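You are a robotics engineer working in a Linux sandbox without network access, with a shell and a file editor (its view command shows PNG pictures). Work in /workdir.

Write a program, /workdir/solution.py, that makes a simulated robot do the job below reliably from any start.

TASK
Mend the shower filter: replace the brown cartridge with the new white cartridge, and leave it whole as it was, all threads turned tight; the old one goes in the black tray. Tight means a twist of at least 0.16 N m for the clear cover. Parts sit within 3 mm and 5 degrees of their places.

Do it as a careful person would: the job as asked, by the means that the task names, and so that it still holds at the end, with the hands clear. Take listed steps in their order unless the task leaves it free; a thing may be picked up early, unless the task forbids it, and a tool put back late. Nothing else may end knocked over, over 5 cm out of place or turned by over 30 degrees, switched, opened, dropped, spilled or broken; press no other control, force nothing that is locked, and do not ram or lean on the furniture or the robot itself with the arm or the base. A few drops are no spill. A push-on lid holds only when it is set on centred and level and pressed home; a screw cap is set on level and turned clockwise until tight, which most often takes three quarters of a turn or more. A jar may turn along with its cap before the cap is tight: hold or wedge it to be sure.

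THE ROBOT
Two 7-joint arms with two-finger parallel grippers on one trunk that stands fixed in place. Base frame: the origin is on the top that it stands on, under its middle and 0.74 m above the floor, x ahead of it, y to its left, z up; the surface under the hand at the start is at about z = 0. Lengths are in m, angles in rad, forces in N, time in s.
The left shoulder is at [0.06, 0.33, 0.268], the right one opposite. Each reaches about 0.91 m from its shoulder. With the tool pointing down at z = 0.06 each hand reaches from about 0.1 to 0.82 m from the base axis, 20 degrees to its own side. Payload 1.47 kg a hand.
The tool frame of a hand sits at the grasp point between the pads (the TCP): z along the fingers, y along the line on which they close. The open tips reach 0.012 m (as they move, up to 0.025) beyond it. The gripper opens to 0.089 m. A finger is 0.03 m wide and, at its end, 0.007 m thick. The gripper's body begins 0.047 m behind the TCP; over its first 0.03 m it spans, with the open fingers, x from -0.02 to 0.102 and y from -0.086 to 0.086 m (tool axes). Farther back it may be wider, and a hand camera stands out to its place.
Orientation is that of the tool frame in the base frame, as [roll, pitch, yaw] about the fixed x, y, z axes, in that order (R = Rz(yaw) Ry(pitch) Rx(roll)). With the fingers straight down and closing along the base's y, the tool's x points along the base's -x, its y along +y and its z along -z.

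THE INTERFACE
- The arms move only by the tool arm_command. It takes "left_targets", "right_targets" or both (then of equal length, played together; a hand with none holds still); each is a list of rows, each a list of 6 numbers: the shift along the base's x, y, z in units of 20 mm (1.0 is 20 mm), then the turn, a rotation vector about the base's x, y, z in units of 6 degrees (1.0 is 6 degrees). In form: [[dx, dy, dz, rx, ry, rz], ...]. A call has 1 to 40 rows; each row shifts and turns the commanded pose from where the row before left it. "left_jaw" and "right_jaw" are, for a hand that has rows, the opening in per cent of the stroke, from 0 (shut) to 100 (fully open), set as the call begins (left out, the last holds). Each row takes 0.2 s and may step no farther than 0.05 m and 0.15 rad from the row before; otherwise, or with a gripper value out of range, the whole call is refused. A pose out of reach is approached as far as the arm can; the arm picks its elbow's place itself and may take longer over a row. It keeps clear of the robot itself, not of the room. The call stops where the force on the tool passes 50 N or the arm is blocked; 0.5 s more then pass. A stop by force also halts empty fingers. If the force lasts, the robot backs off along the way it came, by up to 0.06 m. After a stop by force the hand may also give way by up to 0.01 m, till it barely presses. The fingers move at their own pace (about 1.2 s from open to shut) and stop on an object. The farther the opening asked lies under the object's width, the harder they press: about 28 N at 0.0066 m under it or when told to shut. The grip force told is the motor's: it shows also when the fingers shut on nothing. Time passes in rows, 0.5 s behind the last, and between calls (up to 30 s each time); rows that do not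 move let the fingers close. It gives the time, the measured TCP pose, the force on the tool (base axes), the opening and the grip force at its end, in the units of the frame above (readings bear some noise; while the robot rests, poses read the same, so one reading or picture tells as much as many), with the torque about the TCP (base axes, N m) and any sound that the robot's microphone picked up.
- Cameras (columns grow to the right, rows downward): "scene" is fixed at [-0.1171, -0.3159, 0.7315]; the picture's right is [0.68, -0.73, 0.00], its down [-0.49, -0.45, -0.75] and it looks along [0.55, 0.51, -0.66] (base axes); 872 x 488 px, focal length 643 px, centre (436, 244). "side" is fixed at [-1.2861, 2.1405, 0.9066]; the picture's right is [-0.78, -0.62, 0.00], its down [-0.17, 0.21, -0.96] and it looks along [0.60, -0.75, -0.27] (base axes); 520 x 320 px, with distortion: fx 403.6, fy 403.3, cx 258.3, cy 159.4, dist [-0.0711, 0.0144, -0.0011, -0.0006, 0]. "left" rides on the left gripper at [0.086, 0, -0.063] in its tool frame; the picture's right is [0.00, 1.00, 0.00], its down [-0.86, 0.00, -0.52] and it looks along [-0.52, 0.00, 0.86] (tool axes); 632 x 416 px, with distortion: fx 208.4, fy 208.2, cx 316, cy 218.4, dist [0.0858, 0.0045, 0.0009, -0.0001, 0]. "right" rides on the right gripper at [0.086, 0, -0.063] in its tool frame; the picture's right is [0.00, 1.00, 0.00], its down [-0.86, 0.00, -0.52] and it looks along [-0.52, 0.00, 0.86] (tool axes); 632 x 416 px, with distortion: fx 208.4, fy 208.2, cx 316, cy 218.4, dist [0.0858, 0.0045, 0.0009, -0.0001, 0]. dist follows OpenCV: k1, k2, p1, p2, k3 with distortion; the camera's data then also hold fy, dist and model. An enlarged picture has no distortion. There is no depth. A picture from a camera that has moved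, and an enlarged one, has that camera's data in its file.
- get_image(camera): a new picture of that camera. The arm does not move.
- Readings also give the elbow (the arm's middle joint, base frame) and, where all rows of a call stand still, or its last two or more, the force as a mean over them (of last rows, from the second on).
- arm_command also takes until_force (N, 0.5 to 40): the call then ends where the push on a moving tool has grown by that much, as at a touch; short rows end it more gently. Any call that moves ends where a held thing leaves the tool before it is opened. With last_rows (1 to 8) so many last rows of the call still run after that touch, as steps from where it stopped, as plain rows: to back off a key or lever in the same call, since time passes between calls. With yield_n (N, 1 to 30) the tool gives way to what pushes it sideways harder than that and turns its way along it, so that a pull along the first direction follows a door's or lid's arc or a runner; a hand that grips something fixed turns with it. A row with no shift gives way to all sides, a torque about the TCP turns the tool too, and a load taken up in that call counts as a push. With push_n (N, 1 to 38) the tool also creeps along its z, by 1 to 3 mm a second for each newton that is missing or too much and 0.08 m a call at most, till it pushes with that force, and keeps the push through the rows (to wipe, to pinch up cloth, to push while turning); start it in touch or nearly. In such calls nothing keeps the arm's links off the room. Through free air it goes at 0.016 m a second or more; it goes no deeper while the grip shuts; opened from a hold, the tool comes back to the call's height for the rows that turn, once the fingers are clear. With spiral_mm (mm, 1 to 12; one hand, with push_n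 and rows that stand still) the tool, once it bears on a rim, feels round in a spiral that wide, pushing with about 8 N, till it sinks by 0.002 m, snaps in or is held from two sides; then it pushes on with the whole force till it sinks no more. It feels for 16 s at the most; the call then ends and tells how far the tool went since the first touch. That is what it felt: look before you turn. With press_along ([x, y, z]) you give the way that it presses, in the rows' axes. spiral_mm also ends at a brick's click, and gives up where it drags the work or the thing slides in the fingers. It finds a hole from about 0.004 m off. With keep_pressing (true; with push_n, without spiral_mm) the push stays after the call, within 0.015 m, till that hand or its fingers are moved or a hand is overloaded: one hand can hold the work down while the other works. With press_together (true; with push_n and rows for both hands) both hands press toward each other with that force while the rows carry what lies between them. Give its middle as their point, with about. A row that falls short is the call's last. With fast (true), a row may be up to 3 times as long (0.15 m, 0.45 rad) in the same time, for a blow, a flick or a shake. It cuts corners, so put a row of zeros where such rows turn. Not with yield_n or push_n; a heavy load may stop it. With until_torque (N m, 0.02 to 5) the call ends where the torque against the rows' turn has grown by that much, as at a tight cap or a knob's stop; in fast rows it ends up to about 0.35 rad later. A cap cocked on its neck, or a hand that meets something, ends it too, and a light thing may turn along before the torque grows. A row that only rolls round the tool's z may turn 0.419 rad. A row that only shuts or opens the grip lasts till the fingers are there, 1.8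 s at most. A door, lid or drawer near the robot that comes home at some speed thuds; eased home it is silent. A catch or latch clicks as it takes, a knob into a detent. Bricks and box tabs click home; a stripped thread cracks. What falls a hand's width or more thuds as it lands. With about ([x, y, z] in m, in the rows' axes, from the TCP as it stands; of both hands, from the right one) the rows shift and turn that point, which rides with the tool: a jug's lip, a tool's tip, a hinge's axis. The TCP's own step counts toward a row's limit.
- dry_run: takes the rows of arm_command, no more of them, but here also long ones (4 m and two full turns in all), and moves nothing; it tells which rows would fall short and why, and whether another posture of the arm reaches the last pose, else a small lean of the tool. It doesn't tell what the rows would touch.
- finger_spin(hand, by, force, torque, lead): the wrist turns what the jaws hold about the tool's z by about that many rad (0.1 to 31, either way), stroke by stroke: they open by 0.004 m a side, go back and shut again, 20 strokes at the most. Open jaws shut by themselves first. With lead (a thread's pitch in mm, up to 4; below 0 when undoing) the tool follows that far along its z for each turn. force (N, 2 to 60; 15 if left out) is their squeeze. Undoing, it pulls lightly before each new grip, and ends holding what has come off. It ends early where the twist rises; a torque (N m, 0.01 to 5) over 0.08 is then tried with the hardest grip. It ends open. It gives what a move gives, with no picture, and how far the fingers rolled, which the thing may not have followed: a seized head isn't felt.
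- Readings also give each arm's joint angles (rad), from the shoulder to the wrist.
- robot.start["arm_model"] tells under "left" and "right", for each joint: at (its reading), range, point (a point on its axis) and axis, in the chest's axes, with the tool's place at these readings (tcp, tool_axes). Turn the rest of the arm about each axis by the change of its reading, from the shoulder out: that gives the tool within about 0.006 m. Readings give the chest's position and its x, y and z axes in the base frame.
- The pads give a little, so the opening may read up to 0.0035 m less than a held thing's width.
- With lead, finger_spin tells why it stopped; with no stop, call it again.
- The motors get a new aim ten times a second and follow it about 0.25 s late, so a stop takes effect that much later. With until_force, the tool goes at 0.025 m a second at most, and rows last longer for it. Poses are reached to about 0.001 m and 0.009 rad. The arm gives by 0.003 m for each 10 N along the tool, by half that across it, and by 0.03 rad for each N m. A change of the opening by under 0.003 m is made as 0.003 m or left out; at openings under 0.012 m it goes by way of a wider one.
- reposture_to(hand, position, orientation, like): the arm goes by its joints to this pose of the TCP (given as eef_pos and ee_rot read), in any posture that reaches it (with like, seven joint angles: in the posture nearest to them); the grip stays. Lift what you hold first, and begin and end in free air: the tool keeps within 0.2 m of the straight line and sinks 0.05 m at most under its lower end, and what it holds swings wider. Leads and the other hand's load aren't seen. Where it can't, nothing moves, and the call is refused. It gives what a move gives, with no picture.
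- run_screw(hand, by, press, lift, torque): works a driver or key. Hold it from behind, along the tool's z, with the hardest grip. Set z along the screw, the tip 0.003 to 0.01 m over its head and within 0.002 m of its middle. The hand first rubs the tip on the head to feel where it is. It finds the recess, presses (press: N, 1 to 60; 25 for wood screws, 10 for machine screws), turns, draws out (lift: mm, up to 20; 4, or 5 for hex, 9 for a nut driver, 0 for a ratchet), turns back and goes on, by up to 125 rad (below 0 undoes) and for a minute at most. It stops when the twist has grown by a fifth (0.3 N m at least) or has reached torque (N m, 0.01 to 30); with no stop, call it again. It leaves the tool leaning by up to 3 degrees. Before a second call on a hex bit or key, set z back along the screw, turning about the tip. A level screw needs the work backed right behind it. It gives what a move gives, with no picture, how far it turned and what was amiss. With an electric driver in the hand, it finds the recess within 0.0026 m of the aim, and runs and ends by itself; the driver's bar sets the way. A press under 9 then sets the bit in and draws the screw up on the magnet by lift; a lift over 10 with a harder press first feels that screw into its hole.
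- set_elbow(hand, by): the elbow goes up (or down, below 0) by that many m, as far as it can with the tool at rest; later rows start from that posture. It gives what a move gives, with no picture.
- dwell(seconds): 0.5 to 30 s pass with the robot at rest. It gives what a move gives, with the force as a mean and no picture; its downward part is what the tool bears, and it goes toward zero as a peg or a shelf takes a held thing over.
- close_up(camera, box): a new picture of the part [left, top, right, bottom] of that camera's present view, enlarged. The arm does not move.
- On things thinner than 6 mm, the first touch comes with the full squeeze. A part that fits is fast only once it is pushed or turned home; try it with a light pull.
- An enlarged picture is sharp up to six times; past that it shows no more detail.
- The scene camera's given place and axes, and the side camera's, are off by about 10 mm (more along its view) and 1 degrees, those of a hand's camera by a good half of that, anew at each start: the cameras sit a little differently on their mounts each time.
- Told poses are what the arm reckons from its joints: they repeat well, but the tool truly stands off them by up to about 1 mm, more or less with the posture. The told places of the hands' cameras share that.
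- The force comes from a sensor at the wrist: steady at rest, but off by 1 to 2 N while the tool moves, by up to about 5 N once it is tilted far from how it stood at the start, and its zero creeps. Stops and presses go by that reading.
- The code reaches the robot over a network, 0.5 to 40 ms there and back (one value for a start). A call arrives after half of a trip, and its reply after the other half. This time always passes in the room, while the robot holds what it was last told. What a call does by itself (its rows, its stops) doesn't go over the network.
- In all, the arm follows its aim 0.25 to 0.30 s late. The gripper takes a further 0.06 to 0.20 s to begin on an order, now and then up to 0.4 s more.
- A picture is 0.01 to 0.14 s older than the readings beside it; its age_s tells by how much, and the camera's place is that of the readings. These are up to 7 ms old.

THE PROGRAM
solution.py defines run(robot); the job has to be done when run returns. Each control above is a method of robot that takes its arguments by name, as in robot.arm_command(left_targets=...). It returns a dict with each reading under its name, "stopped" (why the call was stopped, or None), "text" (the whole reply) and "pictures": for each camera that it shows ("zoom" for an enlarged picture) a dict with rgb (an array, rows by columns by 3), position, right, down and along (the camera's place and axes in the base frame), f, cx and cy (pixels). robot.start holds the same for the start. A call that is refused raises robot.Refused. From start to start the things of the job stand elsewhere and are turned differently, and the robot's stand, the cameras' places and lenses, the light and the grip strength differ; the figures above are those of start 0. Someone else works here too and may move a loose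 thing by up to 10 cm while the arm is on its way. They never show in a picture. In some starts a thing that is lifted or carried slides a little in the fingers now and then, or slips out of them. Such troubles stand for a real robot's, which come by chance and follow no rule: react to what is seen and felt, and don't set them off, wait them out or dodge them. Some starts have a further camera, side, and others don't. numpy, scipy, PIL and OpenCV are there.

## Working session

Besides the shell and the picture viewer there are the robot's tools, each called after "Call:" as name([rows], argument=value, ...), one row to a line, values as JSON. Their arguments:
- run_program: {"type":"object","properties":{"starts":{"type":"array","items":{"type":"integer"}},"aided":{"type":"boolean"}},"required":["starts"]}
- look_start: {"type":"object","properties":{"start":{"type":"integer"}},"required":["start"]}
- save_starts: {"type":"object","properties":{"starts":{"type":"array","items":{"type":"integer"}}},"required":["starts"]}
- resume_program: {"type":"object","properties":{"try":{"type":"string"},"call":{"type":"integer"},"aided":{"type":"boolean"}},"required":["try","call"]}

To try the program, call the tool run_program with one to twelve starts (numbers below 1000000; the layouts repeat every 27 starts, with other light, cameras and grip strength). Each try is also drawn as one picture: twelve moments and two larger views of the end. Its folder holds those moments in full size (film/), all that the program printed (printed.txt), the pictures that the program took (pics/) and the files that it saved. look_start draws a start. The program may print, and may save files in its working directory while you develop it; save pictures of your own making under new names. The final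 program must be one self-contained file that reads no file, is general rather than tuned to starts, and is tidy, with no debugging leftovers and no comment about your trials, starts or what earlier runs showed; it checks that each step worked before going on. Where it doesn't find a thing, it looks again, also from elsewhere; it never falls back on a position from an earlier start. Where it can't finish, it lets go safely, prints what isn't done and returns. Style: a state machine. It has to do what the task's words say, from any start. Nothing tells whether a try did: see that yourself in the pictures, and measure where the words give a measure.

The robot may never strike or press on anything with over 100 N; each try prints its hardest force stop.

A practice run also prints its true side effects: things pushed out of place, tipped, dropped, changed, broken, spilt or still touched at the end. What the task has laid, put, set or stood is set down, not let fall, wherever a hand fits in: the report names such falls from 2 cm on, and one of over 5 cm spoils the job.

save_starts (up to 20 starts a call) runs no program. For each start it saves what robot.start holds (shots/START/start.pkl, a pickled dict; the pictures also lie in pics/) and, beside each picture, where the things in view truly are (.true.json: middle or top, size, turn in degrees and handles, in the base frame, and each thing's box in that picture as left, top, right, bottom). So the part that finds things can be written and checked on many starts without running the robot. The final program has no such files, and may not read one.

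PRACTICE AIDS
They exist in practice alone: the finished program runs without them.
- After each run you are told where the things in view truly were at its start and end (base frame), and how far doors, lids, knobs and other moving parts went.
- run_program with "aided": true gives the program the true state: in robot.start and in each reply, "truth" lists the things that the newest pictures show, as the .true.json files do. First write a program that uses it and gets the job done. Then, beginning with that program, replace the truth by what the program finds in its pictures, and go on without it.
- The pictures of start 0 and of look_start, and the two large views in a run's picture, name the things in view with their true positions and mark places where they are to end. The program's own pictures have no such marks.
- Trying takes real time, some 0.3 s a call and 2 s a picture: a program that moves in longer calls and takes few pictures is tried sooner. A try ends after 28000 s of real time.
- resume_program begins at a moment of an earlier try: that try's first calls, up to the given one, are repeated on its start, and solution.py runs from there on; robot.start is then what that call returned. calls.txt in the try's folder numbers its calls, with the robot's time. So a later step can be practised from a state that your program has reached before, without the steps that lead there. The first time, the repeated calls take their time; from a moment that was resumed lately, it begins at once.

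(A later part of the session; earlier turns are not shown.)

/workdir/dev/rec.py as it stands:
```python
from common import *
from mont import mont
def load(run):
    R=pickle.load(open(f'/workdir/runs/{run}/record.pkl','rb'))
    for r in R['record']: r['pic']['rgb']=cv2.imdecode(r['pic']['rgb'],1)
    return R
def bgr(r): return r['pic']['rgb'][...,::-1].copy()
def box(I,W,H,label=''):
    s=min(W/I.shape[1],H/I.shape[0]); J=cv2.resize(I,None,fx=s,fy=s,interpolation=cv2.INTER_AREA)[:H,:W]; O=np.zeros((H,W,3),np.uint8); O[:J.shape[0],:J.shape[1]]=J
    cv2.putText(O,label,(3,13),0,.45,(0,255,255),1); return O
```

```bash
cd /workdir; cat dev/src/p1.py
```

```text
"""Replace the cartridge of a shower filter with a two-armed robot.

The filter is a stack: body, cartridge (push fit), sieve (loose), seal (push
fit) and a screwed cover.  One hand, the worker, handles the parts from above;
the other, the helper, holds the filter down while the push fits are pulled.
Things are found by matching their outlines in the hand cameras' pictures.
The job itself is the state machine in class Job.
"""
from collections import Counter
from contextlib import suppress
from copy import copy
from dataclasses import dataclass, field
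from enum import Enum, auto
from functools import cached_property
from itertools import chain, product, takewhile

import cv2
import numpy as np
from scipy.spatial.transform import Rotation

X, Y, Z = np.eye(3)
DEG = np.pi / 180


class Stuck(Exception):
    """A step cannot be carried out."""


class NoWay(Stuck):
    """An arm has no clear posture or path for a move."""


class Lost(Stuck):
    """A thing is not where it was last known to be."""

    def __init__(self, thing, how):
        super().__init__(f"the {thing.kind} {how}")
        self.thing = thing


# ---------------------------------------------------------------- geometry

def turn(axis, angle):
    """Rotation matrices about a unit axis, one for each angle."""
    cross = np.cross(np.eye(3), axis)
    angle = np.asarray(angle, float)[..., None, None]
    return np.eye(3) + np.sin(angle) * cross + (1 - np.cos(angle)) * (cross @ cross)


def apply(rotation, vector):
    return (rotation @ np.asarray(vector)[..., None])[..., 0]


def inverse(rotation):
    return np.swapaxes(rotation, -1, -2)


def dot(a, b):
    return np.einsum("...i,...i", a, b)


def norm(vector):
    return np.sqrt(dot(vector, vector))


def unit(vector):
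    return vector / np.maximum(norm(vector), 1e-12)[..., None]


def wrap(angle):
    return (angle + np.pi) % (2 * np.pi) - np.pi


def bearing(vector):
    return np.arctan2(vector[1], vector[0])


def at_height(point, z):
    return np.array([point[0], point[1], z])


def hand_axes(heading, lean=0.0):
    """Tool axes with the fingers down, leaning toward where the camera looks."""
    return turn(Z, heading) @ turn(Y, -lean) @ np.diag([-1.0, 1.0, -1.0])


def tip_reach(opening):
    """How far the finger tips stand beyond the TCP; they swing on 55 mm links."""
    return np.sqrt(0.055 ** 2 - ((opening - 0.017) / 2) ** 2) - 0.0296


# ------------------------------------------------------------------ things

@dataclass(frozen=True)
class Part:
    radius: float
    height: float
    seat: float        # height of its underside in the whole filter
    mouth: float       # height at which it meets the part that takes it
    grip_at: float     # height of the finger tips over its underside
    grip_width: float


OLD, NEW, SIEVE, SEAL, COVER = "brown cartridge", "white cartridge", "sieve", "seal", "cover"
BODY, SCRAP, SPARES, LEAFLET = "filter", "black tray", "spares tray", "leaflet"
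PARTS = {
    OLD: Part(0.020, 0.097, 0.012, 0.047, 0.076, 0.0115),
    NEW: Part(0.020, 0.097, 0.012, 0.047, 0.046, 0.040),
    SIEVE: Part(0.020, 0.010, 0.082, 0.109, 0.0015, 0.040),
    SEAL: Part(0.0135, 0.010, 0.092, 0.109, 0.0015, 0.027),
    COVER: Part(0.029, 0.085, 0.035, 0.109, 0.042, 0.058),
}
TRAYS = {SCRAP: (0.065, 0.080, 0.022), SPARES: (0.105, 0.1125, 0.016)}  # half sides, height
TRAY_FLOOR, TRAY_WALL = 0.005, 0.008
DRUM = 0.070  # height of a cartridge without its stem
SHEET_HALF, SHEET_FOOT, SHEET_TOP = 0.21, np.array([0, -0.0965, 0.002]), np.array([0, 0.045, 0.265])


@dataclass
class Thing:
    kind: str
    foot: np.ndarray  # the middle of its underside
    axes: np.ndarray = field(default_factory=lambda: np.eye(3))

    @property
    def middle(self):
        return self.foot + self.axes[:, 2] * (PARTS[self.kind].height / 2 if self.kind in PARTS else 0)

    @property
    def tilt(self):
        return np.arccos(np.clip(self.axes[2, 2], -1, 1))

    @property
    def fallen(self):
        return self.tilt > 25 * DEG

    @property
    def bottom(self):
        """The height of this part's lowest point."""
        part = PARTS[self.kind]
        return self.middle[2] - part.height / 2 * abs(np.cos(self.tilt)) - part.radius * np.sin(self.tilt)

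    def axis_at(self, z):
        return self.foot + self.axes[:, 2] * (z - self.foot[2]) / self.axes[2, 2]

    def moved(self, shift, rotation=np.eye(3), about=0.0):
        return Thing(self.kind, rotation @ (self.foot - about) + about + shift, rotation @ self.axes)

    def covers(self, points):
        """Whether points lie over this tray."""
        return (np.abs((points - self.foot) @ self.axes)[..., :2] < TRAYS[self.kind][:2]).all(-1)

    def corners(self):
        """Points round what the thing stands on."""
        a, b = TRAYS.get(self.kind, (SHEET_HALF, -SHEET_FOOT[1]) if self.kind == LEAFLET else (0.02, 0.02))[:2]
        return [self.foot + self.axes @ (x, y, 0) for x, y in product((-a, a), (-b, b))]

    def solids(self):
        """Boxes (three half sizes) and cylinders (two), with middle and axes."""
        square = np.eye(3)
        if self.kind in PARTS:
            part = PARTS[self.kind]
            return [((part.radius, part.height / 2), Z * part.height / 2, square)]
        if self.kind == BODY:
            return [((0.029, 0.0235), Z * 0.0235, square), ((0.049, 0.013, 0.016), Z * 0.016, square)]
        if self.kind in TRAYS:
            a, b, h = TRAYS[self.kind]
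            w = TRAY_WALL / 2
            return ([((a, b, TRAY_FLOOR), np.zeros(3), square)]
                    + [((w, b, h), X * s * (a - w), square) for s in (-1, 1)]
                    + [((a, w, h), Y * s * (b - w), square) for s in (-1, 1)])
        slope = SHEET_TOP - SHEET_FOOT
        return [((SHEET_HALF, norm(slope) / 2, 0.006), SHEET_FOOT + slope / 2,
                 turn(X, np.arctan2(slope[2], slope[1]))),
                ((SHEET_HALF, 0.05, 0.15), Y * 0.045, square)]

    def distance(self, points):
        """Signed distance of points from the thing's surface."""
        local = (points - self.foot) @ self.axes
        nearest = np.inf
        for half, middle, axes in self.solids():
            p = np.abs((local - middle) @ axes)
            if len(half) == 2:
                p = np.stack([norm(p[..., :2]), p[..., 2]], -1)
            out = p - half
            nearest = np.minimum(nearest, norm(np.maximum(out, 0)) + np.minimum(out.max(-1), 0))
        return nearest


# -------------------------------------------------------------------- arms

STROKE = 0.0888
GIVE = 0.0003  # m per N along the tool
# Balls that cover the right arm with all joints at zero: link, x, y, z from the shoulder, radius.
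LINK_BALLS = np.array([
    (0, 0, 0, -.22, .06), (0, 0, 0, -.16, .055), (0, 0, 0, -.11, .055),
    (1, 0, 0, -.06, .055), (1, 0, 0, 0, .057), (1, 0, .045, 0, .052), (2, 0, .085, 0, .052),
    (2, 0, .09, .055, .05), (2, 0, .085, .11, .052), (2, 0, .045, .11, .052), (2, 0, 0, .115, .06),
    (3, 0, 0, .18, .06), (3, .03, .03, .24, .055), (3, .0525, .025, .293, .055),
    (3, .0525, -.03, .293, .055), (4, .0525, -.07, .293, .058), (4, .015, -.08, .35, .05),
    (4, -.025, -.07, .41, .055), (4, -.025, -.01, .41, .055), (4, -.025, 0, .46, .05),
    (5, -.025, 0, .51, .05), (5, -.025, -.05, .57, .045), (5, -.025, -.062, .6355, .048),
    (6, -.025, -.02, .6355, .047), (6, -.025, .028, .6355, .047), (6, -.065, .018, .6355, .047),
    (6, -.101, 0, .625, .043), (6, -.101, 0, .668, .042)])
# Balls that cover the gripper's body, the box on its back and the camera, in tool axes.
HAND_BALLS = np.array([
    (0, 0, -.172, .044), (0, .012, -.13, .038), (0, -.012, -.13, .038),
    (0, .022, -.095, .033), (0, -.022, -.095, .033),
    (0, .03, -.066, .025), (0, 0, -.066, .025), (0, -.03, -.066, .025),
    (-.042, .007, -.093, .018), (-.042, -.007, -.093, .018), (-.042, 0, -.11, .02),
    (.06, 0, -.11, .013), (.094, 0, -.083, .021)])
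MAST_BALLS = np.array([(.01, 0, .03, .06)] + [(.02 - .27 * z, 0, z, .04) for z in np.arange(.08, .7, .05)])


class Arm:
    """Kinematics, readings and plain moves of one arm."""

    def __init__(self, robot, side, readings):
        self.robot, self.side, self.readings = robot, side, readings
        model = robot.start["arm_model"][side]
        chest = np.array(robot.start["chest position"])
        self.limits = np.array(model["range"])
        self.pivots, self.spindles = np.array(model["point"]) + chest, unit(np.array(model["axis"]))
        frames = self.frames(-np.array(model["at"]))
        self.pivots = np.array([r @ p + t for (r, t), p in zip(frames, self.pivots)])
        self.spindles = np.round([r @ a for (r, _), a in zip(frames, self.spindles)])
        rotation, shift = frames[7]
        self.zero_tcp = rotation @ (model["tcp"] + chest) + shift
        self.zero_axes = np.round(rotation @ np.array(model["tool_axes"]).T)
        self.shoulder = self.pivots[0]
        self.sense = self.spindles[0, 2]  # the arms are mirror images
        self.outward = np.sign(self.shoulder[1])
        self.load = None          # the held part, as a Thing in tool axes
        self.mount = np.zeros(6)  # correction of the camera's told place and axes
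        self.calibrated = False

    # Kinematics, each for any array of postures.

    def frames(self, q):
        rotation, shift = turn(Z, 0 * q[..., 0]), 0 * q[..., :3]
        frames = [(rotation, shift)]
        for i, (pivot, spindle) in enumerate(zip(self.pivots, self.spindles)):
            step = turn(spindle, q[..., i])
            shift = shift + apply(rotation, pivot - step @ pivot)
            rotation = rotation @ step
            frames.append((rotation, shift))
        return frames

    def pose_at(self, q):
        rotation, shift = self.frames(q)[7]
        return rotation @ self.zero_tcp + shift, rotation @ self.zero_axes

    def postures(self, tcp, axes, roll):
        """The four postures that give a tool pose with the last joint at roll; NaN for none."""
        upper, fore = self.pivots[3] - self.shoulder, self.pivots[5] - self.pivots[3]
        wrist = axes @ self.zero_axes.T @ turn(Z, -self.sense * roll)
        span = tcp - wrist @ (self.zero_tcp - self.pivots[5]) - self.shoulder
        with np.errstate(invalid="ignore", divide="ignore"):
            bend = np.arccos((norm(span) ** 2 - upper @ upper - fore @ fore) / (2 * norm(upper) * norm(fore)))
            q4 = bend + np.arctan2(upper[0], upper[2]) - np.arctan2(fore[0], fore[2])
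            chord, line, hinge = unit(upper + turn(Y, q4) @ fore), unit(span), wrist[..., 1]
            slant = q4 - np.arctan2(chord[..., 0], chord[..., 2])
            along = (hinge * line).sum(-1)
            across = hinge - along[..., None] * line
            cosine = (-along / np.tan(slant) / norm(across))[..., None]
            sine = np.sqrt(1 - cosine ** 2)
        flat = np.stack([chord, np.cross(Y, chord), np.broadcast_to(Y, chord.shape)], -2)
        found = []
        for elbow, flip in product((-1, 1), repeat=2):
            normal = cosine * unit(across) + elbow * sine * np.cross(line, unit(across))
            ball = np.stack([line, normal, np.cross(line, normal)], -1) @ flat
            rest = inverse(ball @ turn(Y, q4)) @ wrist
            found.append(np.stack([
                self.sense * np.arctan2(flip * ball[..., 1, 2], flip * ball[..., 0, 2]),
                flip * np.arccos(np.clip(ball[..., 2, 2], -1, 1)),
                self.sense * np.arctan2(flip * ball[..., 2, 1], -flip * ball[..., 2, 0]),
                q4,
                self.sense * np.arctan2(-rest[..., 0, 1], rest[..., 1, 1]),
                np.arctan2(-rest[..., 2, 0], rest[..., 2, 2]),
                np.broadcast_to(wrap(roll), q4.shape)], -1))
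        return np.array(found)

    def easy_roll(self, tcp, axes):
        """The last joint's angle that turns the wrist toward the shoulder."""
        back = apply(self.zero_axes @ inverse(axes), self.shoulder - tcp)
        return -self.sense * np.arctan2(back[..., 1], back[..., 0])

    def balls(self, q, opening=None):
        """Middles, radii and links of the balls round the arm; fingers and load are link 8."""
        opening = self.opening if opening is None else opening
        tip, half = tip_reach(opening), opening / 2
        knuckles = [(0, s * (half + out), z, radius) for s in (-1, 1) for out, z, radius in
                    ((0.034, 2 * tip - 0.092, 0.013), (0.012, tip - 0.05, 0.016))]
        fingers = [(x, s * (half + 0.004), tip - back, 0.007) for s, x, back in
                   product((-1, 1), (-0.009, 0.009), (0.007, 0.025))]
        if self.load:
            part = PARTS[self.load.kind]
            end = min(part.radius, part.height / 2)
            fingers += [(*(self.load.foot + self.load.axes[:, 2] * h), part.radius)
                        for h in np.linspace(end, part.height - end, 3)]
        hand = np.vstack([HAND_BALLS, knuckles, fingers])
        middles = np.vstack([LINK_BALLS[:, 1:4] * (1, -self.outward, 1) + self.shoulder,
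                             hand[:, :3] @ self.zero_axes.T + self.zero_tcp])
        links = np.r_[LINK_BALLS[:, 0], [7] * (len(hand) - len(fingers)), [8] * len(fingers)]
        placed = [middles[np.minimum(links, 7) == i] @ inverse(rotation) + shift[..., None, :]
                  for i, (rotation, shift) in enumerate(self.frames(q))]
        return np.concatenate(placed, -2), np.r_[LINK_BALLS[:, 4], hand[:, 3]], links

    # Readings.

    def read(self, name):
        return np.array(self.readings[f"{self.side}_{name}"], float)

    tcp = property(lambda self: self.read("eef_pos"))
    axes = property(lambda self: Rotation.from_euler("xyz", self.read("ee_rot")).as_matrix())
    heading = property(lambda self: np.arctan2(-self.axes[0, 1], self.axes[1, 1]))
    joints = property(lambda self: self.read("joint angles"))
    opening = property(lambda self: float(self.read("grip_width")))
    push = property(lambda self: self.read("force")[2])
    twist = property(lambda self: self.read("moment")[2])

    def carried(self):
        """The held part in base axes."""
        return Thing(self.load.kind, self.tcp + self.axes @ self.load.foot, self.axes @ self.load.axes)

    def take(self, thing):
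        self.load = Thing(thing.kind, (thing.foot - self.tcp) @ self.axes, self.axes.T @ thing.axes)

    def unloaded(self):
        """The arm without what it holds, to plan later moves with."""
        arm = copy(self)
        arm.load = None
        return arm

    # Moves.

    def call(self, control, **arguments):
        reply = getattr(self.robot, control)(**arguments)
        self.readings.update(reply)
        if self.load and "left the tool" in (reply["stopped"] or ""):
            self.readings.update(self.robot.dwell(seconds=1.5))
        if self.load and self.opening < 0.005:
            lost, self.load = self.carried(), None
            raise Lost(lost, "slipped from the fingers")
        return reply

    def rows(self, steps, **options):
        """Play steps (shift in m, turn in rad); tell whether they ran to their end."""
        options[f"{self.side}_targets"] = (np.array(steps) / np.repeat([0.02, 6 * DEG], 3)).tolist()
        return not self.call("arm_command", **options)["stopped"]

    def rest(self, rows=2, **options):
        self.rows(np.zeros((rows, 6)), **options)

    def jaw(self, opening):
        self.rest(1, **{f"{self.side}_jaw": float(np.clip(100 * opening / STROKE, 0, 100))})

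    def spread(self, opening):
        if abs(opening - self.opening) > 0.003:
            self.jaw(opening)

    def grip(self, width, name):
        self.jaw(0.0)
        if not -0.0045 < width - self.opening < (0.012 if name == SEAL else 0.0045):
            raise Stuck(f"the {self.side} hand has no proper grip on the {name}")

    def glide(self, tcp, axes=None, pace=0.02, **options):
        """Move in a straight line, by pace in each row."""
        swing = np.zeros(3) if axes is None else Rotation.from_matrix(axes @ self.axes.T).as_rotvec()
        count = int(np.clip(np.ceil(max(norm(tcp - self.tcp) / pace, norm(swing) / 0.12)), 1, 40))
        return self.rows([np.r_[tcp - self.tcp, swing] / count] * count, **options)

    def rise(self, by, pace=0.02):
        self.glide(self.tcp + Z * by, pace=pace)

    def settle(self, tcp, axes, within=0.002):
        """Reach a pose in free air."""
        for _ in range(3):
            if norm((tcp - self.tcp) * (1, 1, 0.3)) < within and np.abs(axes - self.axes).max() < 0.01:
                break
            self.glide(tcp, axes, pace=0.01)

    def feel(self, tcp, force=4.0, axes=None, pace=0.004):
        """Move until the pose is reached or something holds the tool; tell which."""
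        for _ in range(4):
            before = self.tcp
            if self.glide(tcp, axes, pace, until_force=force):
                return norm(tcp - self.tcp) < 0.003 + GIVE * force
            if norm(self.tcp - before) < 0.001:
                break
        return False

    def spin(self, angle, pace=0.4, **options):
        """Turn the upright tool counterclockwise as seen from above."""
        count = max(1, int(np.ceil(abs(angle) / pace)))
        return self.rows([np.r_[0, 0, 0, Z * angle / count]] * count, **options)

    def bear(self, height, force):
        """Push straight down to a height or a force, in steps that undo the arm's sideways give."""
        start, axes, sunk = self.tcp, self.axes, 0.0
        for _ in range(40):
            before = self.tcp[2]
            if before < height + 0.0005 or self.push > force:
                break
            self.glide(at_height(start, max(before - min(sunk, 0.002), height) - 0.0015), axes, pace=0.002)
            sunk = before - self.tcp[2]

    def ease(self):
        """Take back the downward push that the arm's give has stored."""
        start, axes = self.tcp, self.axes
        for _ in range(8):
            if self.push < 4:
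                break
            self.glide(at_height(start, self.tcp[2] + GIVE * min(1.2 * self.push, 10)), axes)


# ---------------------------------------------------------------- planning

RANKS_TRIED = (0, 1, 3, 7, 15, 30, 60, 120)  # plans of neighbouring ranks are much alike


@dataclass
class Plan:
    cost: float
    option: int
    poses: list
    postures: np.ndarray


class Planner:
    """Chooses postures and joint paths that keep the arms off the things and each other."""

    def __init__(self, arms, things):
        self.arms, self.things = arms, things
        self.random = np.random.default_rng(0)

    def other(self, arm):
        return next(a for a in self.arms if a.side != arm.side)

    def landmarks(self):
        """Points that span the part of the table which is known."""
        return np.array([arm.shoulder for arm in self.arms] + [p for thing in self.things.values() for p in thing.corners()])

    def clearance(self, arm, q, opening=None, touching=(), other_q=None):
        """The narrowest gap for each posture; the gripper may meet the things in touching."""
        middles, radii, links = arm.balls(q, opening)
        gaps = middles[..., 2] - radii
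        if touching:
            gaps[..., links == 8] = 1.0
        if LEAFLET not in self.things:  # the tallest thing may stand anywhere
            gaps[..., links >= 4] -= SHEET_TOP[2]
        sides = self.landmarks()[:, 1]  # and others as tall may stand beside the workplace
        inside = np.minimum(middles[..., 1] - sides.min(), sides.max() - middles[..., 1]) + 0.14
        gaps = np.minimum(gaps, np.hypot(*np.maximum([inside, middles[..., 2] - SHEET_TOP[2]], 0)) - radii)
        for name, thing in self.things.items():
            points = middles
            if touching and thing.kind in TRAYS:  # fingers may go down to a tray's floor
                points = middles.copy()
                points[..., links == 8, 2] = np.maximum(points[..., links == 8, 2], radii[links == 8] + 0.016)
            gap = thing.distance(points) - radii
            if name in touching:
                gap[..., links >= 7] = 1.0
            gaps = np.minimum(gaps, gap)
        least = gaps[..., links >= 2].min(-1)

        def between(mine, theirs, their_radii):
            a = middles[..., mine, :]
            square = (a * a).sum(-1)[..., None] + (theirs * theirs).sum(-1)[..., None, :] - 2 * a @ inverse(theirs)
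            return (np.sqrt(np.abs(square)) - radii[mine, None] - their_radii).min((-1, -2))

        other = self.other(arm)
        theirs, their_radii, _ = other.balls(other.joints if other_q is None else other_q)
        trunk = links <= 2
        return np.min([least, between(links >= 2, theirs, their_radii) - 0.008,
                       between(links >= 2, MAST_BALLS[:, :3], MAST_BALLS[:, 3]) - 0.008,
                       between(links >= 6, middles[..., trunk, :], radii[trunk])], 0)

    def plans(self, arm, options, rolls=12, bias=0.0, gap=0.003, **context):
        """Clear postures, best first, for options that each are a short run of tool poses."""
        tcp = np.array([[pose[0] for pose in option] for option in options])
        axes = np.array([[pose[1] for pose in option] for option in options])
        roll = arm.easy_roll(tcp[:, :1], axes[:, :1]) + np.arange(rolls)[:, None, None] * 2 * np.pi / rolls
        q = arm.postures(tcp, axes, roll)
        first, twin = q[..., :1, :], q[[1, 0, 3, 2]]
        q = np.where((norm(twin - first) < norm(q - first))[..., None], twin, q).reshape(-1, tcp.shape[1], 7)
        option = np.arange(len(q)) % len(options)
        slack = np.minimum(q - arm.limits[:, 0], arm.limits[:, 1] - q).min((1, 2)) - 0.06
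        change = np.ptp(q, axis=1).max(-1)
        keep = (slack > 0.02) & (change < 1.0) & (q[..., 3].min(1) > 0.7) & (q[..., 5].min(1) > 0.15)
        q, option, slack, change = q[keep], option[keep], slack[keep], change[keep]
        if not len(q):
            return []
        gaps = self.clearance(arm, q, **context).min(1)
        rotation, shift = arm.frames(q[:, -1])[3]
        elbow = (rotation @ arm.pivots[3] + shift)[:, 2]
        cost = (0.06 / np.clip(gaps, 0.001, 0.04) + 0.1 / np.minimum(slack, 0.5) + change - 4 * elbow
                + 0.5 * np.abs(q[:, 0, 2]) + 0.8 * np.abs(q[:, 0, 4]) + 0.15 * norm(q[:, 0] - arm.joints)
                + np.broadcast_to(bias, len(options))[option])
        return [Plan(cost[i], option[i], options[option[i]], q[i]) for i in np.argsort(cost) if gaps[i] > gap]

    def raised(self, arm, q, by):
        """The posture near q with the tool that much higher, or q if there is none."""
        tcp, axes = arm.pose_at(q)
        near = arm.postures(tcp + Z * by, axes, q[6] + np.linspace(-0.3, 0.3, 13)).reshape(-1, 7)
        near = near[((near > arm.limits[:, 0] + 0.05) & (near < arm.limits[:, 1] - 0.05)).all(1)]
        return near[np.argmin(norm(near - q))] if len(near) else q

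    def route(self, arm, goal):
        """Postures that lead to the goal by clear straight lines of the joints, or None."""
        start = arm.joints
        ends = np.array([start, goal])
        end_gaps, end_tcps = self.clearance(arm, ends), arm.pose_at(ends)[0]

        def clear(stops):
            q = np.vstack([np.linspace(a, b, 3 + int(norm(b - a) / 0.06)) for a, b in zip([start] + stops, stops)])
            wanted = (end_gaps - 0.003 + 0.1 * norm(arm.pose_at(q)[0][:, None] - end_tcps)).min(1)
            return (self.clearance(arm, q) > np.minimum(wanted, 0.022)).all()

        lifts = [[]] + [[self.raised(arm, q, by) for q in which] for by in (0.05, 0.11, 0.2)
                        for which in ([start], [goal], [start, goal])]
        for stops in lifts:
            if clear(stops + [goal]):
                return stops + [goal]
        first, last = self.raised(arm, start, 0.11), self.raised(arm, goal, 0.11)
        for spread in np.linspace(0.1, 1.0, 150):
            via = (first + last) / 2 + self.random.normal(0, spread, 7)
            via = np.clip(via, arm.limits[:, 0] + 0.1, arm.limits[:, 1] - 0.1)
            for stops in ([via, goal], [first, via, last, goal]):
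                if clear(stops):
                    return stops
        return None

    def travel(self, arm, plans):
        """Take the arm to the first posture of the best plan that it can get to."""
        for plan in (plan for rank, plan in enumerate(plans) if rank in RANKS_TRIED):
            stops = self.route(arm, plan.postures[0])
            try:
                if stops and all(self.swing(arm, q) for q in stops):
                    return plan
            except arm.robot.Refused:
                continue
        raise NoWay(f"the {arm.side} arm has no clear way")

    def swing(self, arm, goal):
        """Follow a straight line of the joints, in pieces so short that the robot keeps to it."""
        line = arm.pose_at(np.linspace(arm.joints, goal, 12))[0]
        bulge = norm(line - np.linspace(line[0], line[-1], 12)).max()
        if bulge > 0.12 or line[:, 2].min() < line[[0, -1], 2].min() - 0.03:
            return self.swing(arm, (arm.joints + goal) / 2) and self.swing(arm, goal)
        tcp, axes = arm.pose_at(goal)
        if np.abs(goal - arm.joints).max() > 0.01:
            arm.call("reposture_to", hand=arm.side, position=tcp.tolist(), like=goal.tolist(),
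                     orientation=Rotation.from_matrix(axes).as_euler("xyz").tolist())
        return norm(arm.tcp - tcp) < 0.01 and np.abs(goal - arm.joints).max() < 0.5
```

```bash
cd /workdir; cat dev/src/p2a.py; cat dev/vis.py
```

```text
# ------------------------------------------------------------------ shapes

# Looks against the table's grey: log of red/green, blue/green and brightness; then their spreads.
TINTS = {
    "brass": (0.2, -0.62, -0.3, 0.09, 0.28, 0.55), "wood": (0.21, -0.32, 0.0, 0.06, 0.12, 0.4),
    "tan": (0.21, -0.44, -0.2, 0.06, 0.15, 0.4), "brown": (0.33, -0.42, -1.1, 0.09, 0.16, 0.5),
    "red": (0.95, -0.08, -0.8, 0.3, 0.16, 0.75), "black": (0.0, 0.02, -1.1, 0.08, 0.09, 0.42),
    "white": (0.02, -0.01, 0.38, 0.05, 0.07, 0.25), "steel": (0.04, -0.03, -0.1, 0.07, 0.1, 0.7),
    "glass": (-0.03, 0.01, -0.38, 0.06, 0.08, 0.35), "blue": (-0.12, 0.06, -0.35, 0.07, 0.05, 0.4),
    "grey": (0.0, 0.0, -0.05, 0.05, 0.07, 0.35),
}
# Turned parts in mm: walls (radius, from, to), rims (radius, height) and rings of a tint.
CARTRIDGE = ([(20, 1.2, 70), (6, 70, 95.8)], [(20, 1.2), (20, 7), (20, 63), (20, 70), (6, 70), (6, 95.8), (4.8, 97)])
TURNED = {
    OLD: (*CARTRIDGE, [(20, 20, "brown"), (20, 50, "brown"), (14, 70, "tan"), (10, 0, "tan")]),
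    NEW: (*CARTRIDGE, [(20, 35, "steel"), (14, 70, "white"), (10, 0, "white")]),
    SIEVE: ([(20, 0, 10)], [(20, 0), (20, 10), (7.6, 0), (7.6, 10)], [(13, 0, "steel"), (13, 10, "steel")]),
    SEAL: ([(13.5, 0, 10)], [(13.5, 0), (13.5, 10), (7.6, 0), (7.6, 10)],
           [(10.5, 0, "red"), (13.5, 5, "red"), (10.5, 10, "red")]),
    COVER: ([(28.4, 0, 76), (29, 76, 82)], [(25, 0), (28.7, 0), (28.5, 15), (29, 76), (29, 82), (26, 85)],
            [(29, 25, "blue"), (29, 55, "blue"), (15, 85, "steel")]),
    BODY: ([(29, 2, 35), (24, 35, 47)], [(29, 2), (29, 35), (24.3, 36), (24, 47), (21.5, 48)], []),
}
FULL_COVER = (*TURNED[COVER][:2], [(29, 40, "glass"), (15, 85, "steel")])
PORT = ([(12.3, 28, 36), (10, 36, 49)], [(10, 36), (10, 49), (7.5, 49)], [(10, 41, "brass"), (10, 45, "brass")])
PORT_HEIGHT = 0.0175
# The leaflet's border and ruled lines, in mm across and up the sheet, and spots of its print.
SHEET_LINES = [(-210, 0, 210, 0), (-210, 0, -210, 300), (210, 0, 210, 300), (-210, 300, 210, 300),
               (-200, 143, 50, 143), (-101, 12, -101, 240), (0, 143, 0, 240), (101, 143, 101, 240), (52, 12, 52, 125)]
SHEET_SPOTS = [(188, 259, "red"), (150, 217, "red"), (70, 66, "tan"), (186, 66, "tan")] + [
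    (across, up, "white") for across, up in product((-190, -85, 25, 195), (25, 105, 160, 235))]


class Shape:
    """What shows of things: points of edges with their direction, spots of a tint, and round walls."""

    def __init__(self, things, step):
        self.step, self.edges, self.spots, self.walls = step, [], [], []
        closed = {BODY, COVER} <= {thing.kind for thing in things}
        for thing in things:
            if thing.kind not in TURNED:
                self.add_flat(thing)
            elif closed and thing.kind == COVER:
                self.add_turned(thing.foot, thing.axes, *FULL_COVER)
            elif not closed or thing.kind == BODY:
                self.add_turned(thing.foot, thing.axes, *TURNED[thing.kind])
            if thing.kind == BODY:
                for side in (-1, 1):
                    self.add_turned(thing.foot + thing.axes[:, 2] * PORT_HEIGHT,
                                    thing.axes @ turn(Y, side * np.pi / 2), *PORT)
        self.edges, self.spots = np.vstack(self.edges), np.vstack(self.spots)

    def add_flat(self, thing):
        if thing.kind == LEAFLET:
            sheet = np.array([X, unit(SHEET_TOP - SHEET_FOOT)]) / 1000
            lines = SHEET_FOOT + np.reshape(SHEET_LINES, (-1, 2, 2)) @ sheet
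            spots = [(SHEET_FOOT + (across, up) @ sheet, tint) for across, up, tint in SHEET_SPOTS]
        else:
            size, ring = np.array(TRAYS[thing.kind]), [(-1, -1), (1, -1), (1, 1), (-1, 1)]
            lines = [(size * (*ring[i - 1], z), size * (*ring[i], z)) for i in range(4) for z in (0.1, 0.9)]
            spots = [(size * (x, y, 0.5), "black" if thing.kind == SCRAP else "wood")
                     for x, y in product((-0.75, 0, 0.75), repeat=2)]
            spots += [(size * (x, y, 0) + 0.03 * np.array([x, y, 0]), "grey") for x, y in ((-1, 0), (1, 0), (0, -1), (0, 1))]
        for start, end in thing.foot + np.array(lines) @ thing.axes.T:
            points = np.linspace(start, end, 3 + int(norm(end - start) / (4 * self.step)))[1:-1]
            self.edges += [np.r_[point, unit(end - start)] for point in points]
        self.spots += [np.r_[thing.foot + thing.axes @ point, TINTS[tint]] for point, tint in spots]

    def add_turned(self, foot, axes, walls, rims, rings):
        def circle(radius, height, step):
            count = max(6, int(2 * np.pi * radius / 1000 / step))
            out = turn(Z, np.arange(count) * 2 * np.pi / count) @ X @ axes.T
            return foot + (radius * out + height * axes[:, 2]) / 1000, np.cross(axes[:, 2], out)

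        for radius, start, end in np.array(walls) / 1000:
            self.walls.append((foot + axes[:, 2] * start, axes[:, 2], end - start, radius * np.linalg.det(axes)))
        self.edges += [np.hstack(circle(*rim, self.step)) for rim in rims]
        for radius, height, tint in rings:
            self.spots += [np.r_[point, TINTS[tint]] for point in circle(radius, height, 0.011)[0]]

    def outline(self, eye):
        """Points and directions of all edges, with the walls' flanks, for each place of the eye."""
        found = [np.broadcast_to(self.edges, eye.shape[:-1] + self.edges.shape)]
        for base, axis, length, radius in self.walls:
            out = eye - base - ((eye - base) @ axis)[..., None] * axis
            cosine = radius / np.maximum(norm(out), radius)[..., None]
            count = int(length / self.step + 0.3)
            for side in (-1, 1):
                flank = base + radius * (cosine * unit(out) + side * np.sqrt(1 - cosine ** 2) * np.cross(axis, unit(out)))
                points = flank[..., None, :] + np.outer((np.arange(count) + 0.5) * length / max(count, 1), axis)
                found.append(np.concatenate([points, np.broadcast_to(axis, points.shape)], -1))
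        found = np.concatenate(found, -2)
        return found[..., :3], found[..., 3:]

    def shows(self, points, eye):
        """Whether no wall stands between each point and the eye."""
        ray = eye[..., None, :] - points
        free = np.ones(ray.shape[:-1], bool)
        for base, axis, length, radius in self.walls:
            start = points - base
            height, climb = start @ axis, ray @ axis + 1e-9
            a = dot(ray, ray) - climb ** 2 + 1e-12
            b = (dot(start, ray) - height * climb) / a
            c = (dot(start, start) - height ** 2 - (radius - 0.0002) ** 2) / a
            half = np.sqrt(np.maximum(b * b - c, 0))
            middle, span = (length / 2 - height) / climb, (length / 2 - 0.0001) / np.abs(climb)
            free &= np.maximum(np.maximum(-b - half, middle - span), 0) >= np.minimum(half - b, middle + span)
        return free


# ---------------------------------------------------------------- pictures

def grid(middle, reach, step):
    """Points on the table round a middle."""
    x, y = np.meshgrid(*(step * np.arange(-int(r / step), int(r / step) + 1) for r in np.broadcast_to(reach, 2)))
    return at_height(middle, 0) + np.c_[x.ravel(), y.ravel(), 0 * x.ravel()]


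def look_up(image, pixels, *layer):
    column, row = (np.clip(pixels[..., i] + 0.5, 0, image.shape[1 - i] - 1).astype(int) for i in (0, 1))
    return image[(row, column, *layer)]


WORKPLACE = (0.42, 0.0), (0.36, 0.55)  # middle and reach of the table's part where things may stand
TABLE = grid(*WORKPLACE, 0.03)


class View:
    """A picture of a hand camera."""

    def __init__(self, arm, picture, balls):
        self.arm, self.picture, self.balls = arm, picture, balls
        self.hand = arm.tcp, arm.axes
        self.size = np.array(picture["rgb"].shape[1::-1])
        self.rgb = cv2.GaussianBlur(np.float32(picture["rgb"]), (0, 0), 1.0)
        self.focal = np.array([picture["f"], picture.get("fy", picture["f"])])
        self.centre = np.array([picture["cx"], picture["cy"]])
        self.dist = picture.get("dist", np.zeros(5))
        tone = np.sqrt(self.rgb + 40)
        self.slopes = [cv2.Sobel(tone, -1, *way, scale=1 / 8) for way in ((1, 0), (0, 1))]
        self.grain = np.median(norm(self.slopes[0][::3, ::3]))

    @property
    def pose(self):
        told = np.array([self.picture[name] for name in ("right", "down", "along")]).T
        return (self.picture["position"] + told @ self.arm.mount[:3],
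                told @ Rotation.from_rotvec(self.arm.mount[3:]).as_matrix())

    @cached_property
    def rays(self):
        """The line of sight for each square of 8 pixels."""
        pixels = np.dstack(np.meshgrid(*(np.arange(4.0, size + 4, 8) for size in self.size)))
        flat = cv2.undistortPoints(((pixels - self.centre) / self.focal).reshape(-1, 2), np.eye(3), self.dist)
        return unit(np.insert(flat.reshape(pixels.shape), 2, 1.0, -1)) @ self.pose[1].T

    @cached_property
    def depths(self):
        """How far each line of sight is free of the robot."""
        middles, radii = self.balls[:, :3] - self.pose[0], self.balls[:, 3] + 0.003
        along = self.rays @ middles.T
        return np.where((dot(middles, middles) - along ** 2 < radii ** 2) & (along > 0.05), along, np.inf).min(-1)

    @cached_property
    def tints(self):
        """The picture in the terms of TINTS."""
        red, green, blue = np.log(self.rgb + 3).transpose(2, 0, 1)
        tints = np.dstack([red - green, blue - green, green])
        pixels = self.project(TABLE)
        return tints - np.median(look_up(tints, pixels[self.sees(TABLE, pixels)]), 0)

    @cached_property
    def gaps(self):
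        """The distance from each pixel to the nearest edge, for each of eight directions of the normal."""
        best = np.argmax(self.slopes[0] ** 2 + self.slopes[1] ** 2, -1)[..., None]
        dx, dy = (np.take_along_axis(slope, best, -1)[..., 0] / self.grain for slope in self.slopes)
        edges, angle = cv2.Canny(np.int16(10 * dx), np.int16(10 * dy), 25, 45, L2gradient=True) > 0, np.arctan2(dy, dx)
        return np.dstack([cv2.distanceTransform(np.uint8(~edges | (np.abs(np.sin(angle - way)) > 0.35)), cv2.DIST_L2, 3)
                          for way in np.arange(8) * np.pi / 8])

    def project(self, points):
        eye, axes = self.pose
        local = (points - eye) @ axes
        flat = np.clip(local[..., :2] / np.maximum(local[..., 2:], 1e-3), -3, 3)
        k1, k2, p1, p2, _ = self.dist
        r2, skew = dot(flat, flat)[..., None], np.array([p2, p1])
        return self.centre + self.focal * (flat * (1 + r2 * (k1 + k2 * r2) + 2 * (flat @ skew)[..., None]) + r2 * skew)

    def frame(self, points, margin):
        """A box round points as the camera sees them from where its hand is now."""
        points = (points[:, None] + margin * np.array([X, Y, -X, -Y])).reshape(-1, 3)
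        pixels = self.project((points - self.arm.tcp) @ self.arm.axes @ self.hand[1].T + self.hand[0])
        low, high = np.clip([pixels.min(0), pixels.max(0)], 0, self.size)
        half = np.maximum(high - low, self.size / 6) / 2
        middle = np.clip((low + high) / 2, half, self.size - half)
        return np.r_[middle - half, middle + half].astype(int).tolist()

    def blank(self, leaflet):
        """End the lines of sight at the leaflet, whose print shows things that are not there."""
        slope = SHEET_TOP - SHEET_FOOT
        to_sheet = leaflet.axes @ np.linalg.inv([X * SHEET_HALF, slope / 2, np.cross(X, slope)])
        eye = (self.pose[0] - leaflet.foot - leaflet.axes @ (SHEET_FOOT + slope / 2)) @ to_sheet
        rays = self.rays @ to_sheet
        depths = -eye[2] / rays[..., 2]
        hit = (depths > 0) & (np.abs(eye + rays * depths[..., None]).max(-1) < 1)
        self.depths[hit] = np.minimum(self.depths, depths + 0.005)[hit]

    def sees(self, points, pixels):
        inside = (np.abs(pixels - self.size / 2) < self.size / 2 - 3).all(-1)
        return inside & (norm(points - self.pose[0]) < look_up(self.depths, pixels / 8 - 0.5))

    def trace(self, shape):
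        """Pixels of a shape's outline, their normals, and which of them show."""
        eye = self.pose[0]
        points, directions = shape.outline(eye)
        pixels = self.project(points)
        normals = unit(self.project(points + 1e-4 * directions) - pixels)[:, ::-1] * (1, -1)
        return pixels, normals, shape.shows(points, eye) & self.sees(points, pixels)

    def colouring(self, shape, feet, axes, hastily):
        """How much better than the bare table the picture suits a shape's tints, for each pose."""
        points = shape.spots[:, :3] @ inverse(axes) + feet[:, None]
        pixels, wanted, spread = self.project(points), shape.spots[:, 3:6], shape.spots[:, 6:]
        suits, bare = (np.exp(-0.5 * norm((tints - wanted) / spread) ** 2) for tints in (look_up(self.tints, pixels), 0))
        facing = suits >= 0 if hastily else shape.shows(shape.spots[:, :3], apply(inverse(axes), self.pose[0] - feet))
        return ((suits - bare) * (facing & self.sees(points, pixels))).sum(1) / np.maximum(facing.sum(1), 1)

    def edging(self, shape, feet, axes, slack):
        """How much of a shape's outline lies near edges, and how much of it is in view, for each pose."""
        eye = apply(inverse(axes), self.pose[0] - feet)
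        local, directions = shape.outline(eye)
        points = local @ inverse(axes) + feet[:, None]
        pixels = self.project(points)
        run = self.project(points + 1e-4 * directions @ inverse(axes)) - pixels
        way = np.rint(np.arctan2(run[..., 1], run[..., 0]) * 8 / np.pi).astype(int)
        blur = 0.8 + slack * self.focal[0] / norm(points - self.pose[0])
        along, athwart = (np.exp(-0.5 * (look_up(self.gaps, pixels, (way + by) % 8) / blur) ** 2) for by in (4, 0))
        facing = shape.shows(local, eye)
        share = (facing & self.sees(points, pixels)) / np.maximum(facing.sum(1), 1)[:, None]
        return dot(along - 0.5 * athwart - 0.1, share), share.sum(1)

    def crossings(self, pixels, normals, offsets):
        """How clear an edge is at each offset along each normal, and where exactly it lies."""
        tangents = normals[:, ::-1] * (1, -1)
        line = np.float32(pixels[:, None] + offsets[:, None] * normals[:, None])
        dx, dy = (np.mean([cv2.remap(slope, line + np.float32(aside * tangents[:, None]), None, cv2.INTER_LINEAR)
                           for aside in (-2, 0, 2)], 0) for slope in self.slopes)
        across, along = (norm(dx * way[:, 0, None, None] + dy * way[:, 1, None, None]) for way in (normals, tangents))
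        before, after = np.roll(across, 1, 1), np.roll(across, -1, 1)
        peak = (across > before) & (across >= after) & (across > 2 * along)
        exact = offsets + peak * 0.5 * (after - before) / np.maximum(2 * across - before - after, 1e-9)
        return peak * across ** 3 / (across ** 3 + (3 * self.grain) ** 3), exact

    def match(self, placed, spread, expected=0.0, step=0.002):
        """Find the offsets for which the outline of placed(offsets) lies on edges, and how much of it does."""
        random, best = np.random.default_rng(0), np.zeros(len(spread))
        for rough in (True, False):
            origin = best
            pixels, normals, shown = self.trace(Shape(placed(expected + origin * spread), step))
            if shown.mean() < 0.15:
                return expected + best * spread, 0.0
            moved = [self.project(Shape(placed(expected + (origin + nudge) * spread), step).outline(self.pose[0])[0])
                     for nudge in 0.01 * np.eye(len(best))]
            rates = dot(moved - pixels, normals).T[shown] / 0.01
            reach = int(np.clip(2.5 * rough * np.percentile(norm(rates), 90), 6, 120))
            clear, exact = self.crossings(pixels[shown], normals[shown], np.arange(-reach, reach + 1.0))
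            tries, width = best[None], 1.0
            while rough and width * reach > 3:
                blur = max(width * reach / 14, 1.0)
                near = cv2.GaussianBlur(cv2.dilate(clear, np.ones((1, 2 * int(blur) + 1))), (0, 1), blur)
                tries = np.vstack([tries, random.choice(tries, 1500) + random.normal(0, width, (1500, len(best)))])
                columns = np.clip(np.rint(tries @ rates.T).astype(int) + reach, 0, 2 * reach)
                merit = near[np.arange(len(rates)), columns].mean(1) - 0.004 * dot(tries, tries)
                tries, width = tries[np.argsort(-merit)[:60]], width / 2.2
            best = tries[0]
            for blur in (2.5, 2.0, 1.5, 1.2, 1.2):
                miss = exact - (rates @ (best - origin))[:, None]
                pull = clear * np.exp(-0.5 * (miss / blur) ** 2)
                weights = pull / (pull.sum(1, keepdims=True) + 0.2)
                best = best + np.linalg.solve((rates.T * weights.sum(1)) @ rates + 4 * np.eye(len(best)),
                                              rates.T @ dot(weights, miss) - 4 * best)
        return expected + best * spread, pull.max(1).mean()


def sift(views, group, feet, axes, step, count=1, askew=False):
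    """The likeliest places of a group of things, with their scores, near given poses of its first thing."""
    first, random = group[0], np.random.default_rng(0)
    shape = Shape([thing.moved(-first.foot, first.axes.T, first.foot) for thing in group], 0.008)
    middle = (first.middle - first.foot) @ first.axes

    def best(feet, axes, slack, keep):
        scores = np.zeros(len(feet))
        for view, some in product(views, np.array_split(np.arange(len(feet)), 1 + len(feet) // 500)):
            scores[some] += view.colouring(shape, feet[some], axes[some], hastily=not slack)
            scores[some] += slack and view.edging(shape, feet[some], axes[some], slack)[0]
        order = np.argsort(-scores)[:keep]
        return scores[order], feet[order], axes[order]

    _, feet, axes = best(*best(feet, axes, 0, 12000)[1:], step / 2, 300)
    found = []
    while len(feet) and len(found) < 2 * count + 1:
        foot, turned = feet[:1], axes[:1]
        for width in np.repeat([1.0, 0.5, 0.25], 1 + askew):
            nudges = np.vstack([np.zeros(6), random.normal(0, 0.6 * width, (200 if askew else 80, 6))])
            nudges *= (step, step, step * askew, 0.2 * askew, 0.2 * askew, 0.12)
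            turns = Rotation.from_rotvec(nudges[:, 3:]).as_matrix() @ turned
            score, foot, turned = best(foot + nudges[:, :3] + (turned - turns) @ middle, turns, width * step / 3, 1)
        found.append((score[0], [t.moved(foot[0] - first.foot, turned[0] @ first.axes.T, first.foot) for t in group]))
        apart = (norm(feet - feet[0]) > 2.5 * step) | (np.abs(axes - axes[0]).max((1, 2)) > 0.6)
        feet, axes = feet[apart], axes[apart]
    return sorted(found, key=lambda place: -place[0])[:count]
from rec import *
import types,os,time,sys
np.set_printoptions(precision=4,suppress=True,linewidth=200)
for f in ('p1','p2a','p2b'):
    if os.path.exists(f'/workdir/dev/src/{f}.py'): exec(compile(open(f'/workdir/dev/src/{f}.py').read(),f'/workdir/dev/src/{f}.py','exec'))
def tt(r,k):
    t=r['truth'][k]; c=np.array(t['centre'])
    if k in PARTS: return Thing(k,at_height(c,np.mean(t['foot_top_z'])-PARTS[k].height/2))
    return Thing(k,at_height(c,0),turn(Z,t['yaw']*DEG))
def arms(R):
    rd={}; rob=types.SimpleNamespace(start=R['start']); return {s:Arm(rob,s,rd) for s in('left','right')},rd
def draw(v,things,I=None,col=(0,255,0),k=1,step=0.002):
    I=v.picture['rgb'][...,::-1].copy() if I is None else I
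    if k!=1 and I.shape[1]<700: I=cv2.resize(I,None,fx=k,fy=k,interpolation=cv2.INTER_CUBIC)
    px,n,sh=v.trace(Shape(things,step))[:3]
    for p in px[sh]: cv2.circle(I,tuple(int(x) for x in np.rint(((p+.5)*k-.5)*16)),14,col,-1,cv2.LINE_AA,4)
    return I
def six(g,x):
    about=g[0].foot+g[0].axes[:,2]*0.03
    return [t.moved(x[:3],Rotation.from_rotvec(x[3:6]).as_matrix(),about) for t in g]
RUNS=['015_start0']+['017_start%d'%s for s in (13,19,22)]+['020_start%d'%s for s in (3,5,10,101)]
def subject(r):
    """names of what a recorded zoom was aimed at"""
    if r['who'][-1]=='inspect': return [r['load'][0]]
    best=None
    for n,(f,a) in r['things'].items():
        if n in r['stack'] or n==LEAFLET: continue
        c=f+Z*(0.04 if n==BODY else PARTS[n].height/2 if n in PARTS else 0)
        d=np.linalg.norm(proj(r['pic'],c)-(316,208))
        if best is None or d<best[0]: best=(d,n)
    n=best[1]
    return [n] if n!=BODY else [BODY,COVER] if COVER in r['stack'] else [BODY]+r['stack']
def zooms(runs=RUNS,zoom=True):
    M=pickle.load(open('mounts.pkl','rb'))
    for run in runs:
        R=load(run); A,rd=arms(R)
        for i,r in enumerate(R['record']):
            if r['zoom']!=zoom or (run,r['side']) not in M: continue
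            rd.update(r['readings']); a=A[r['side']]; a.mount=M[run,r['side']]; a.load=r['load'] and Thing(*r['load'])
            yield run,i,r,a
def balls_of(a,own=True):
    o=Arm(a.robot,'left' if a.side=='right' else 'right',a.readings)
    m,r,l=o.balls(o.joints); B=[np.c_[m,r]]
    if own: m,r,l=a.balls(a.joints); B.append(np.c_[m,r])
    return np.vstack(B)
def mk(a,r): return View(a,r['pic'],balls_of(a,r['who'][-1]!='inspect'))
def views(run,ns=None,zoom=False):
    R=load(run); A,rd=arms(R)
    for r in R['record']:
        if (r['n'] not in ns) if ns else r['zoom']!=zoom: continue
        rd.update(r['readings']); a=A[r['side']]; a.mount=r['mount']; a.calibrated=r['mount'].any(); a.load=r['load'] and Thing(*r['load'])
        yield r,a,View(a,r['pic'],balls_of(a,'inspect' not in r['who']))
```

```bash
cd /workdir; for f in runs/0{2,3,4}*/log.txt; do grep -m1 -H "V sift 78300" $f | sed 's/runs\///; s/\/log.txt: *V sift 78300//'; done | sort -k2 -n | awk '!seen[substr($1,5)]++' | head -14; for f in runs/0{2,3,4}*/log.txt; do grep -m1 -H "V sift 78300" $f; done | wc -l
```

```text
041_start2707 1.04 0.90 0.89 leafl e[-265.1  -77.3] yaw 71
041_start2704 1.22 0.79 0.71 leafl e[3.1 5.3] yaw 1
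040_start2706 1.34 1.23 1.09 leafl e[1.3 1. ] yaw 0
020_start101 1.39 0.96 0.88 leafl e[6.8 2.5] yaw 0
032_start36 1.50 1.01 0.85 leafl e[ 3.3 -0.1] yaw 1
022_start9 1.52 1.23 0.93 leafl e[ 0.8 -0.4] yaw 0
021_start14 1.58 1.11 0.91 leafl e[ 4.  -1.1] yaw -0
026_start17 1.71 1.13 1.08 leafl e[0.9 4.2] yaw -2
021_start8 1.74 1.14 1.10 leafl e[-2.8  2.3] yaw 0
040_start2743 1.76 1.12 1.06 leafl e[3.  2.4] yaw 1
039_start2705 1.77 0.99 0.91 leafl e[ 1.4 -1.6] yaw 1
041_start2713 1.80 0.99 0.97 leafl e[ 1.  -2.8] yaw 1
032_start33 1.85 1.14 1.02 leafl e[5.5 1.8] yaw -1
026_start21 1.87 1.33 1.22 leafl e[-0.5  0.7] yaw -1
72
```

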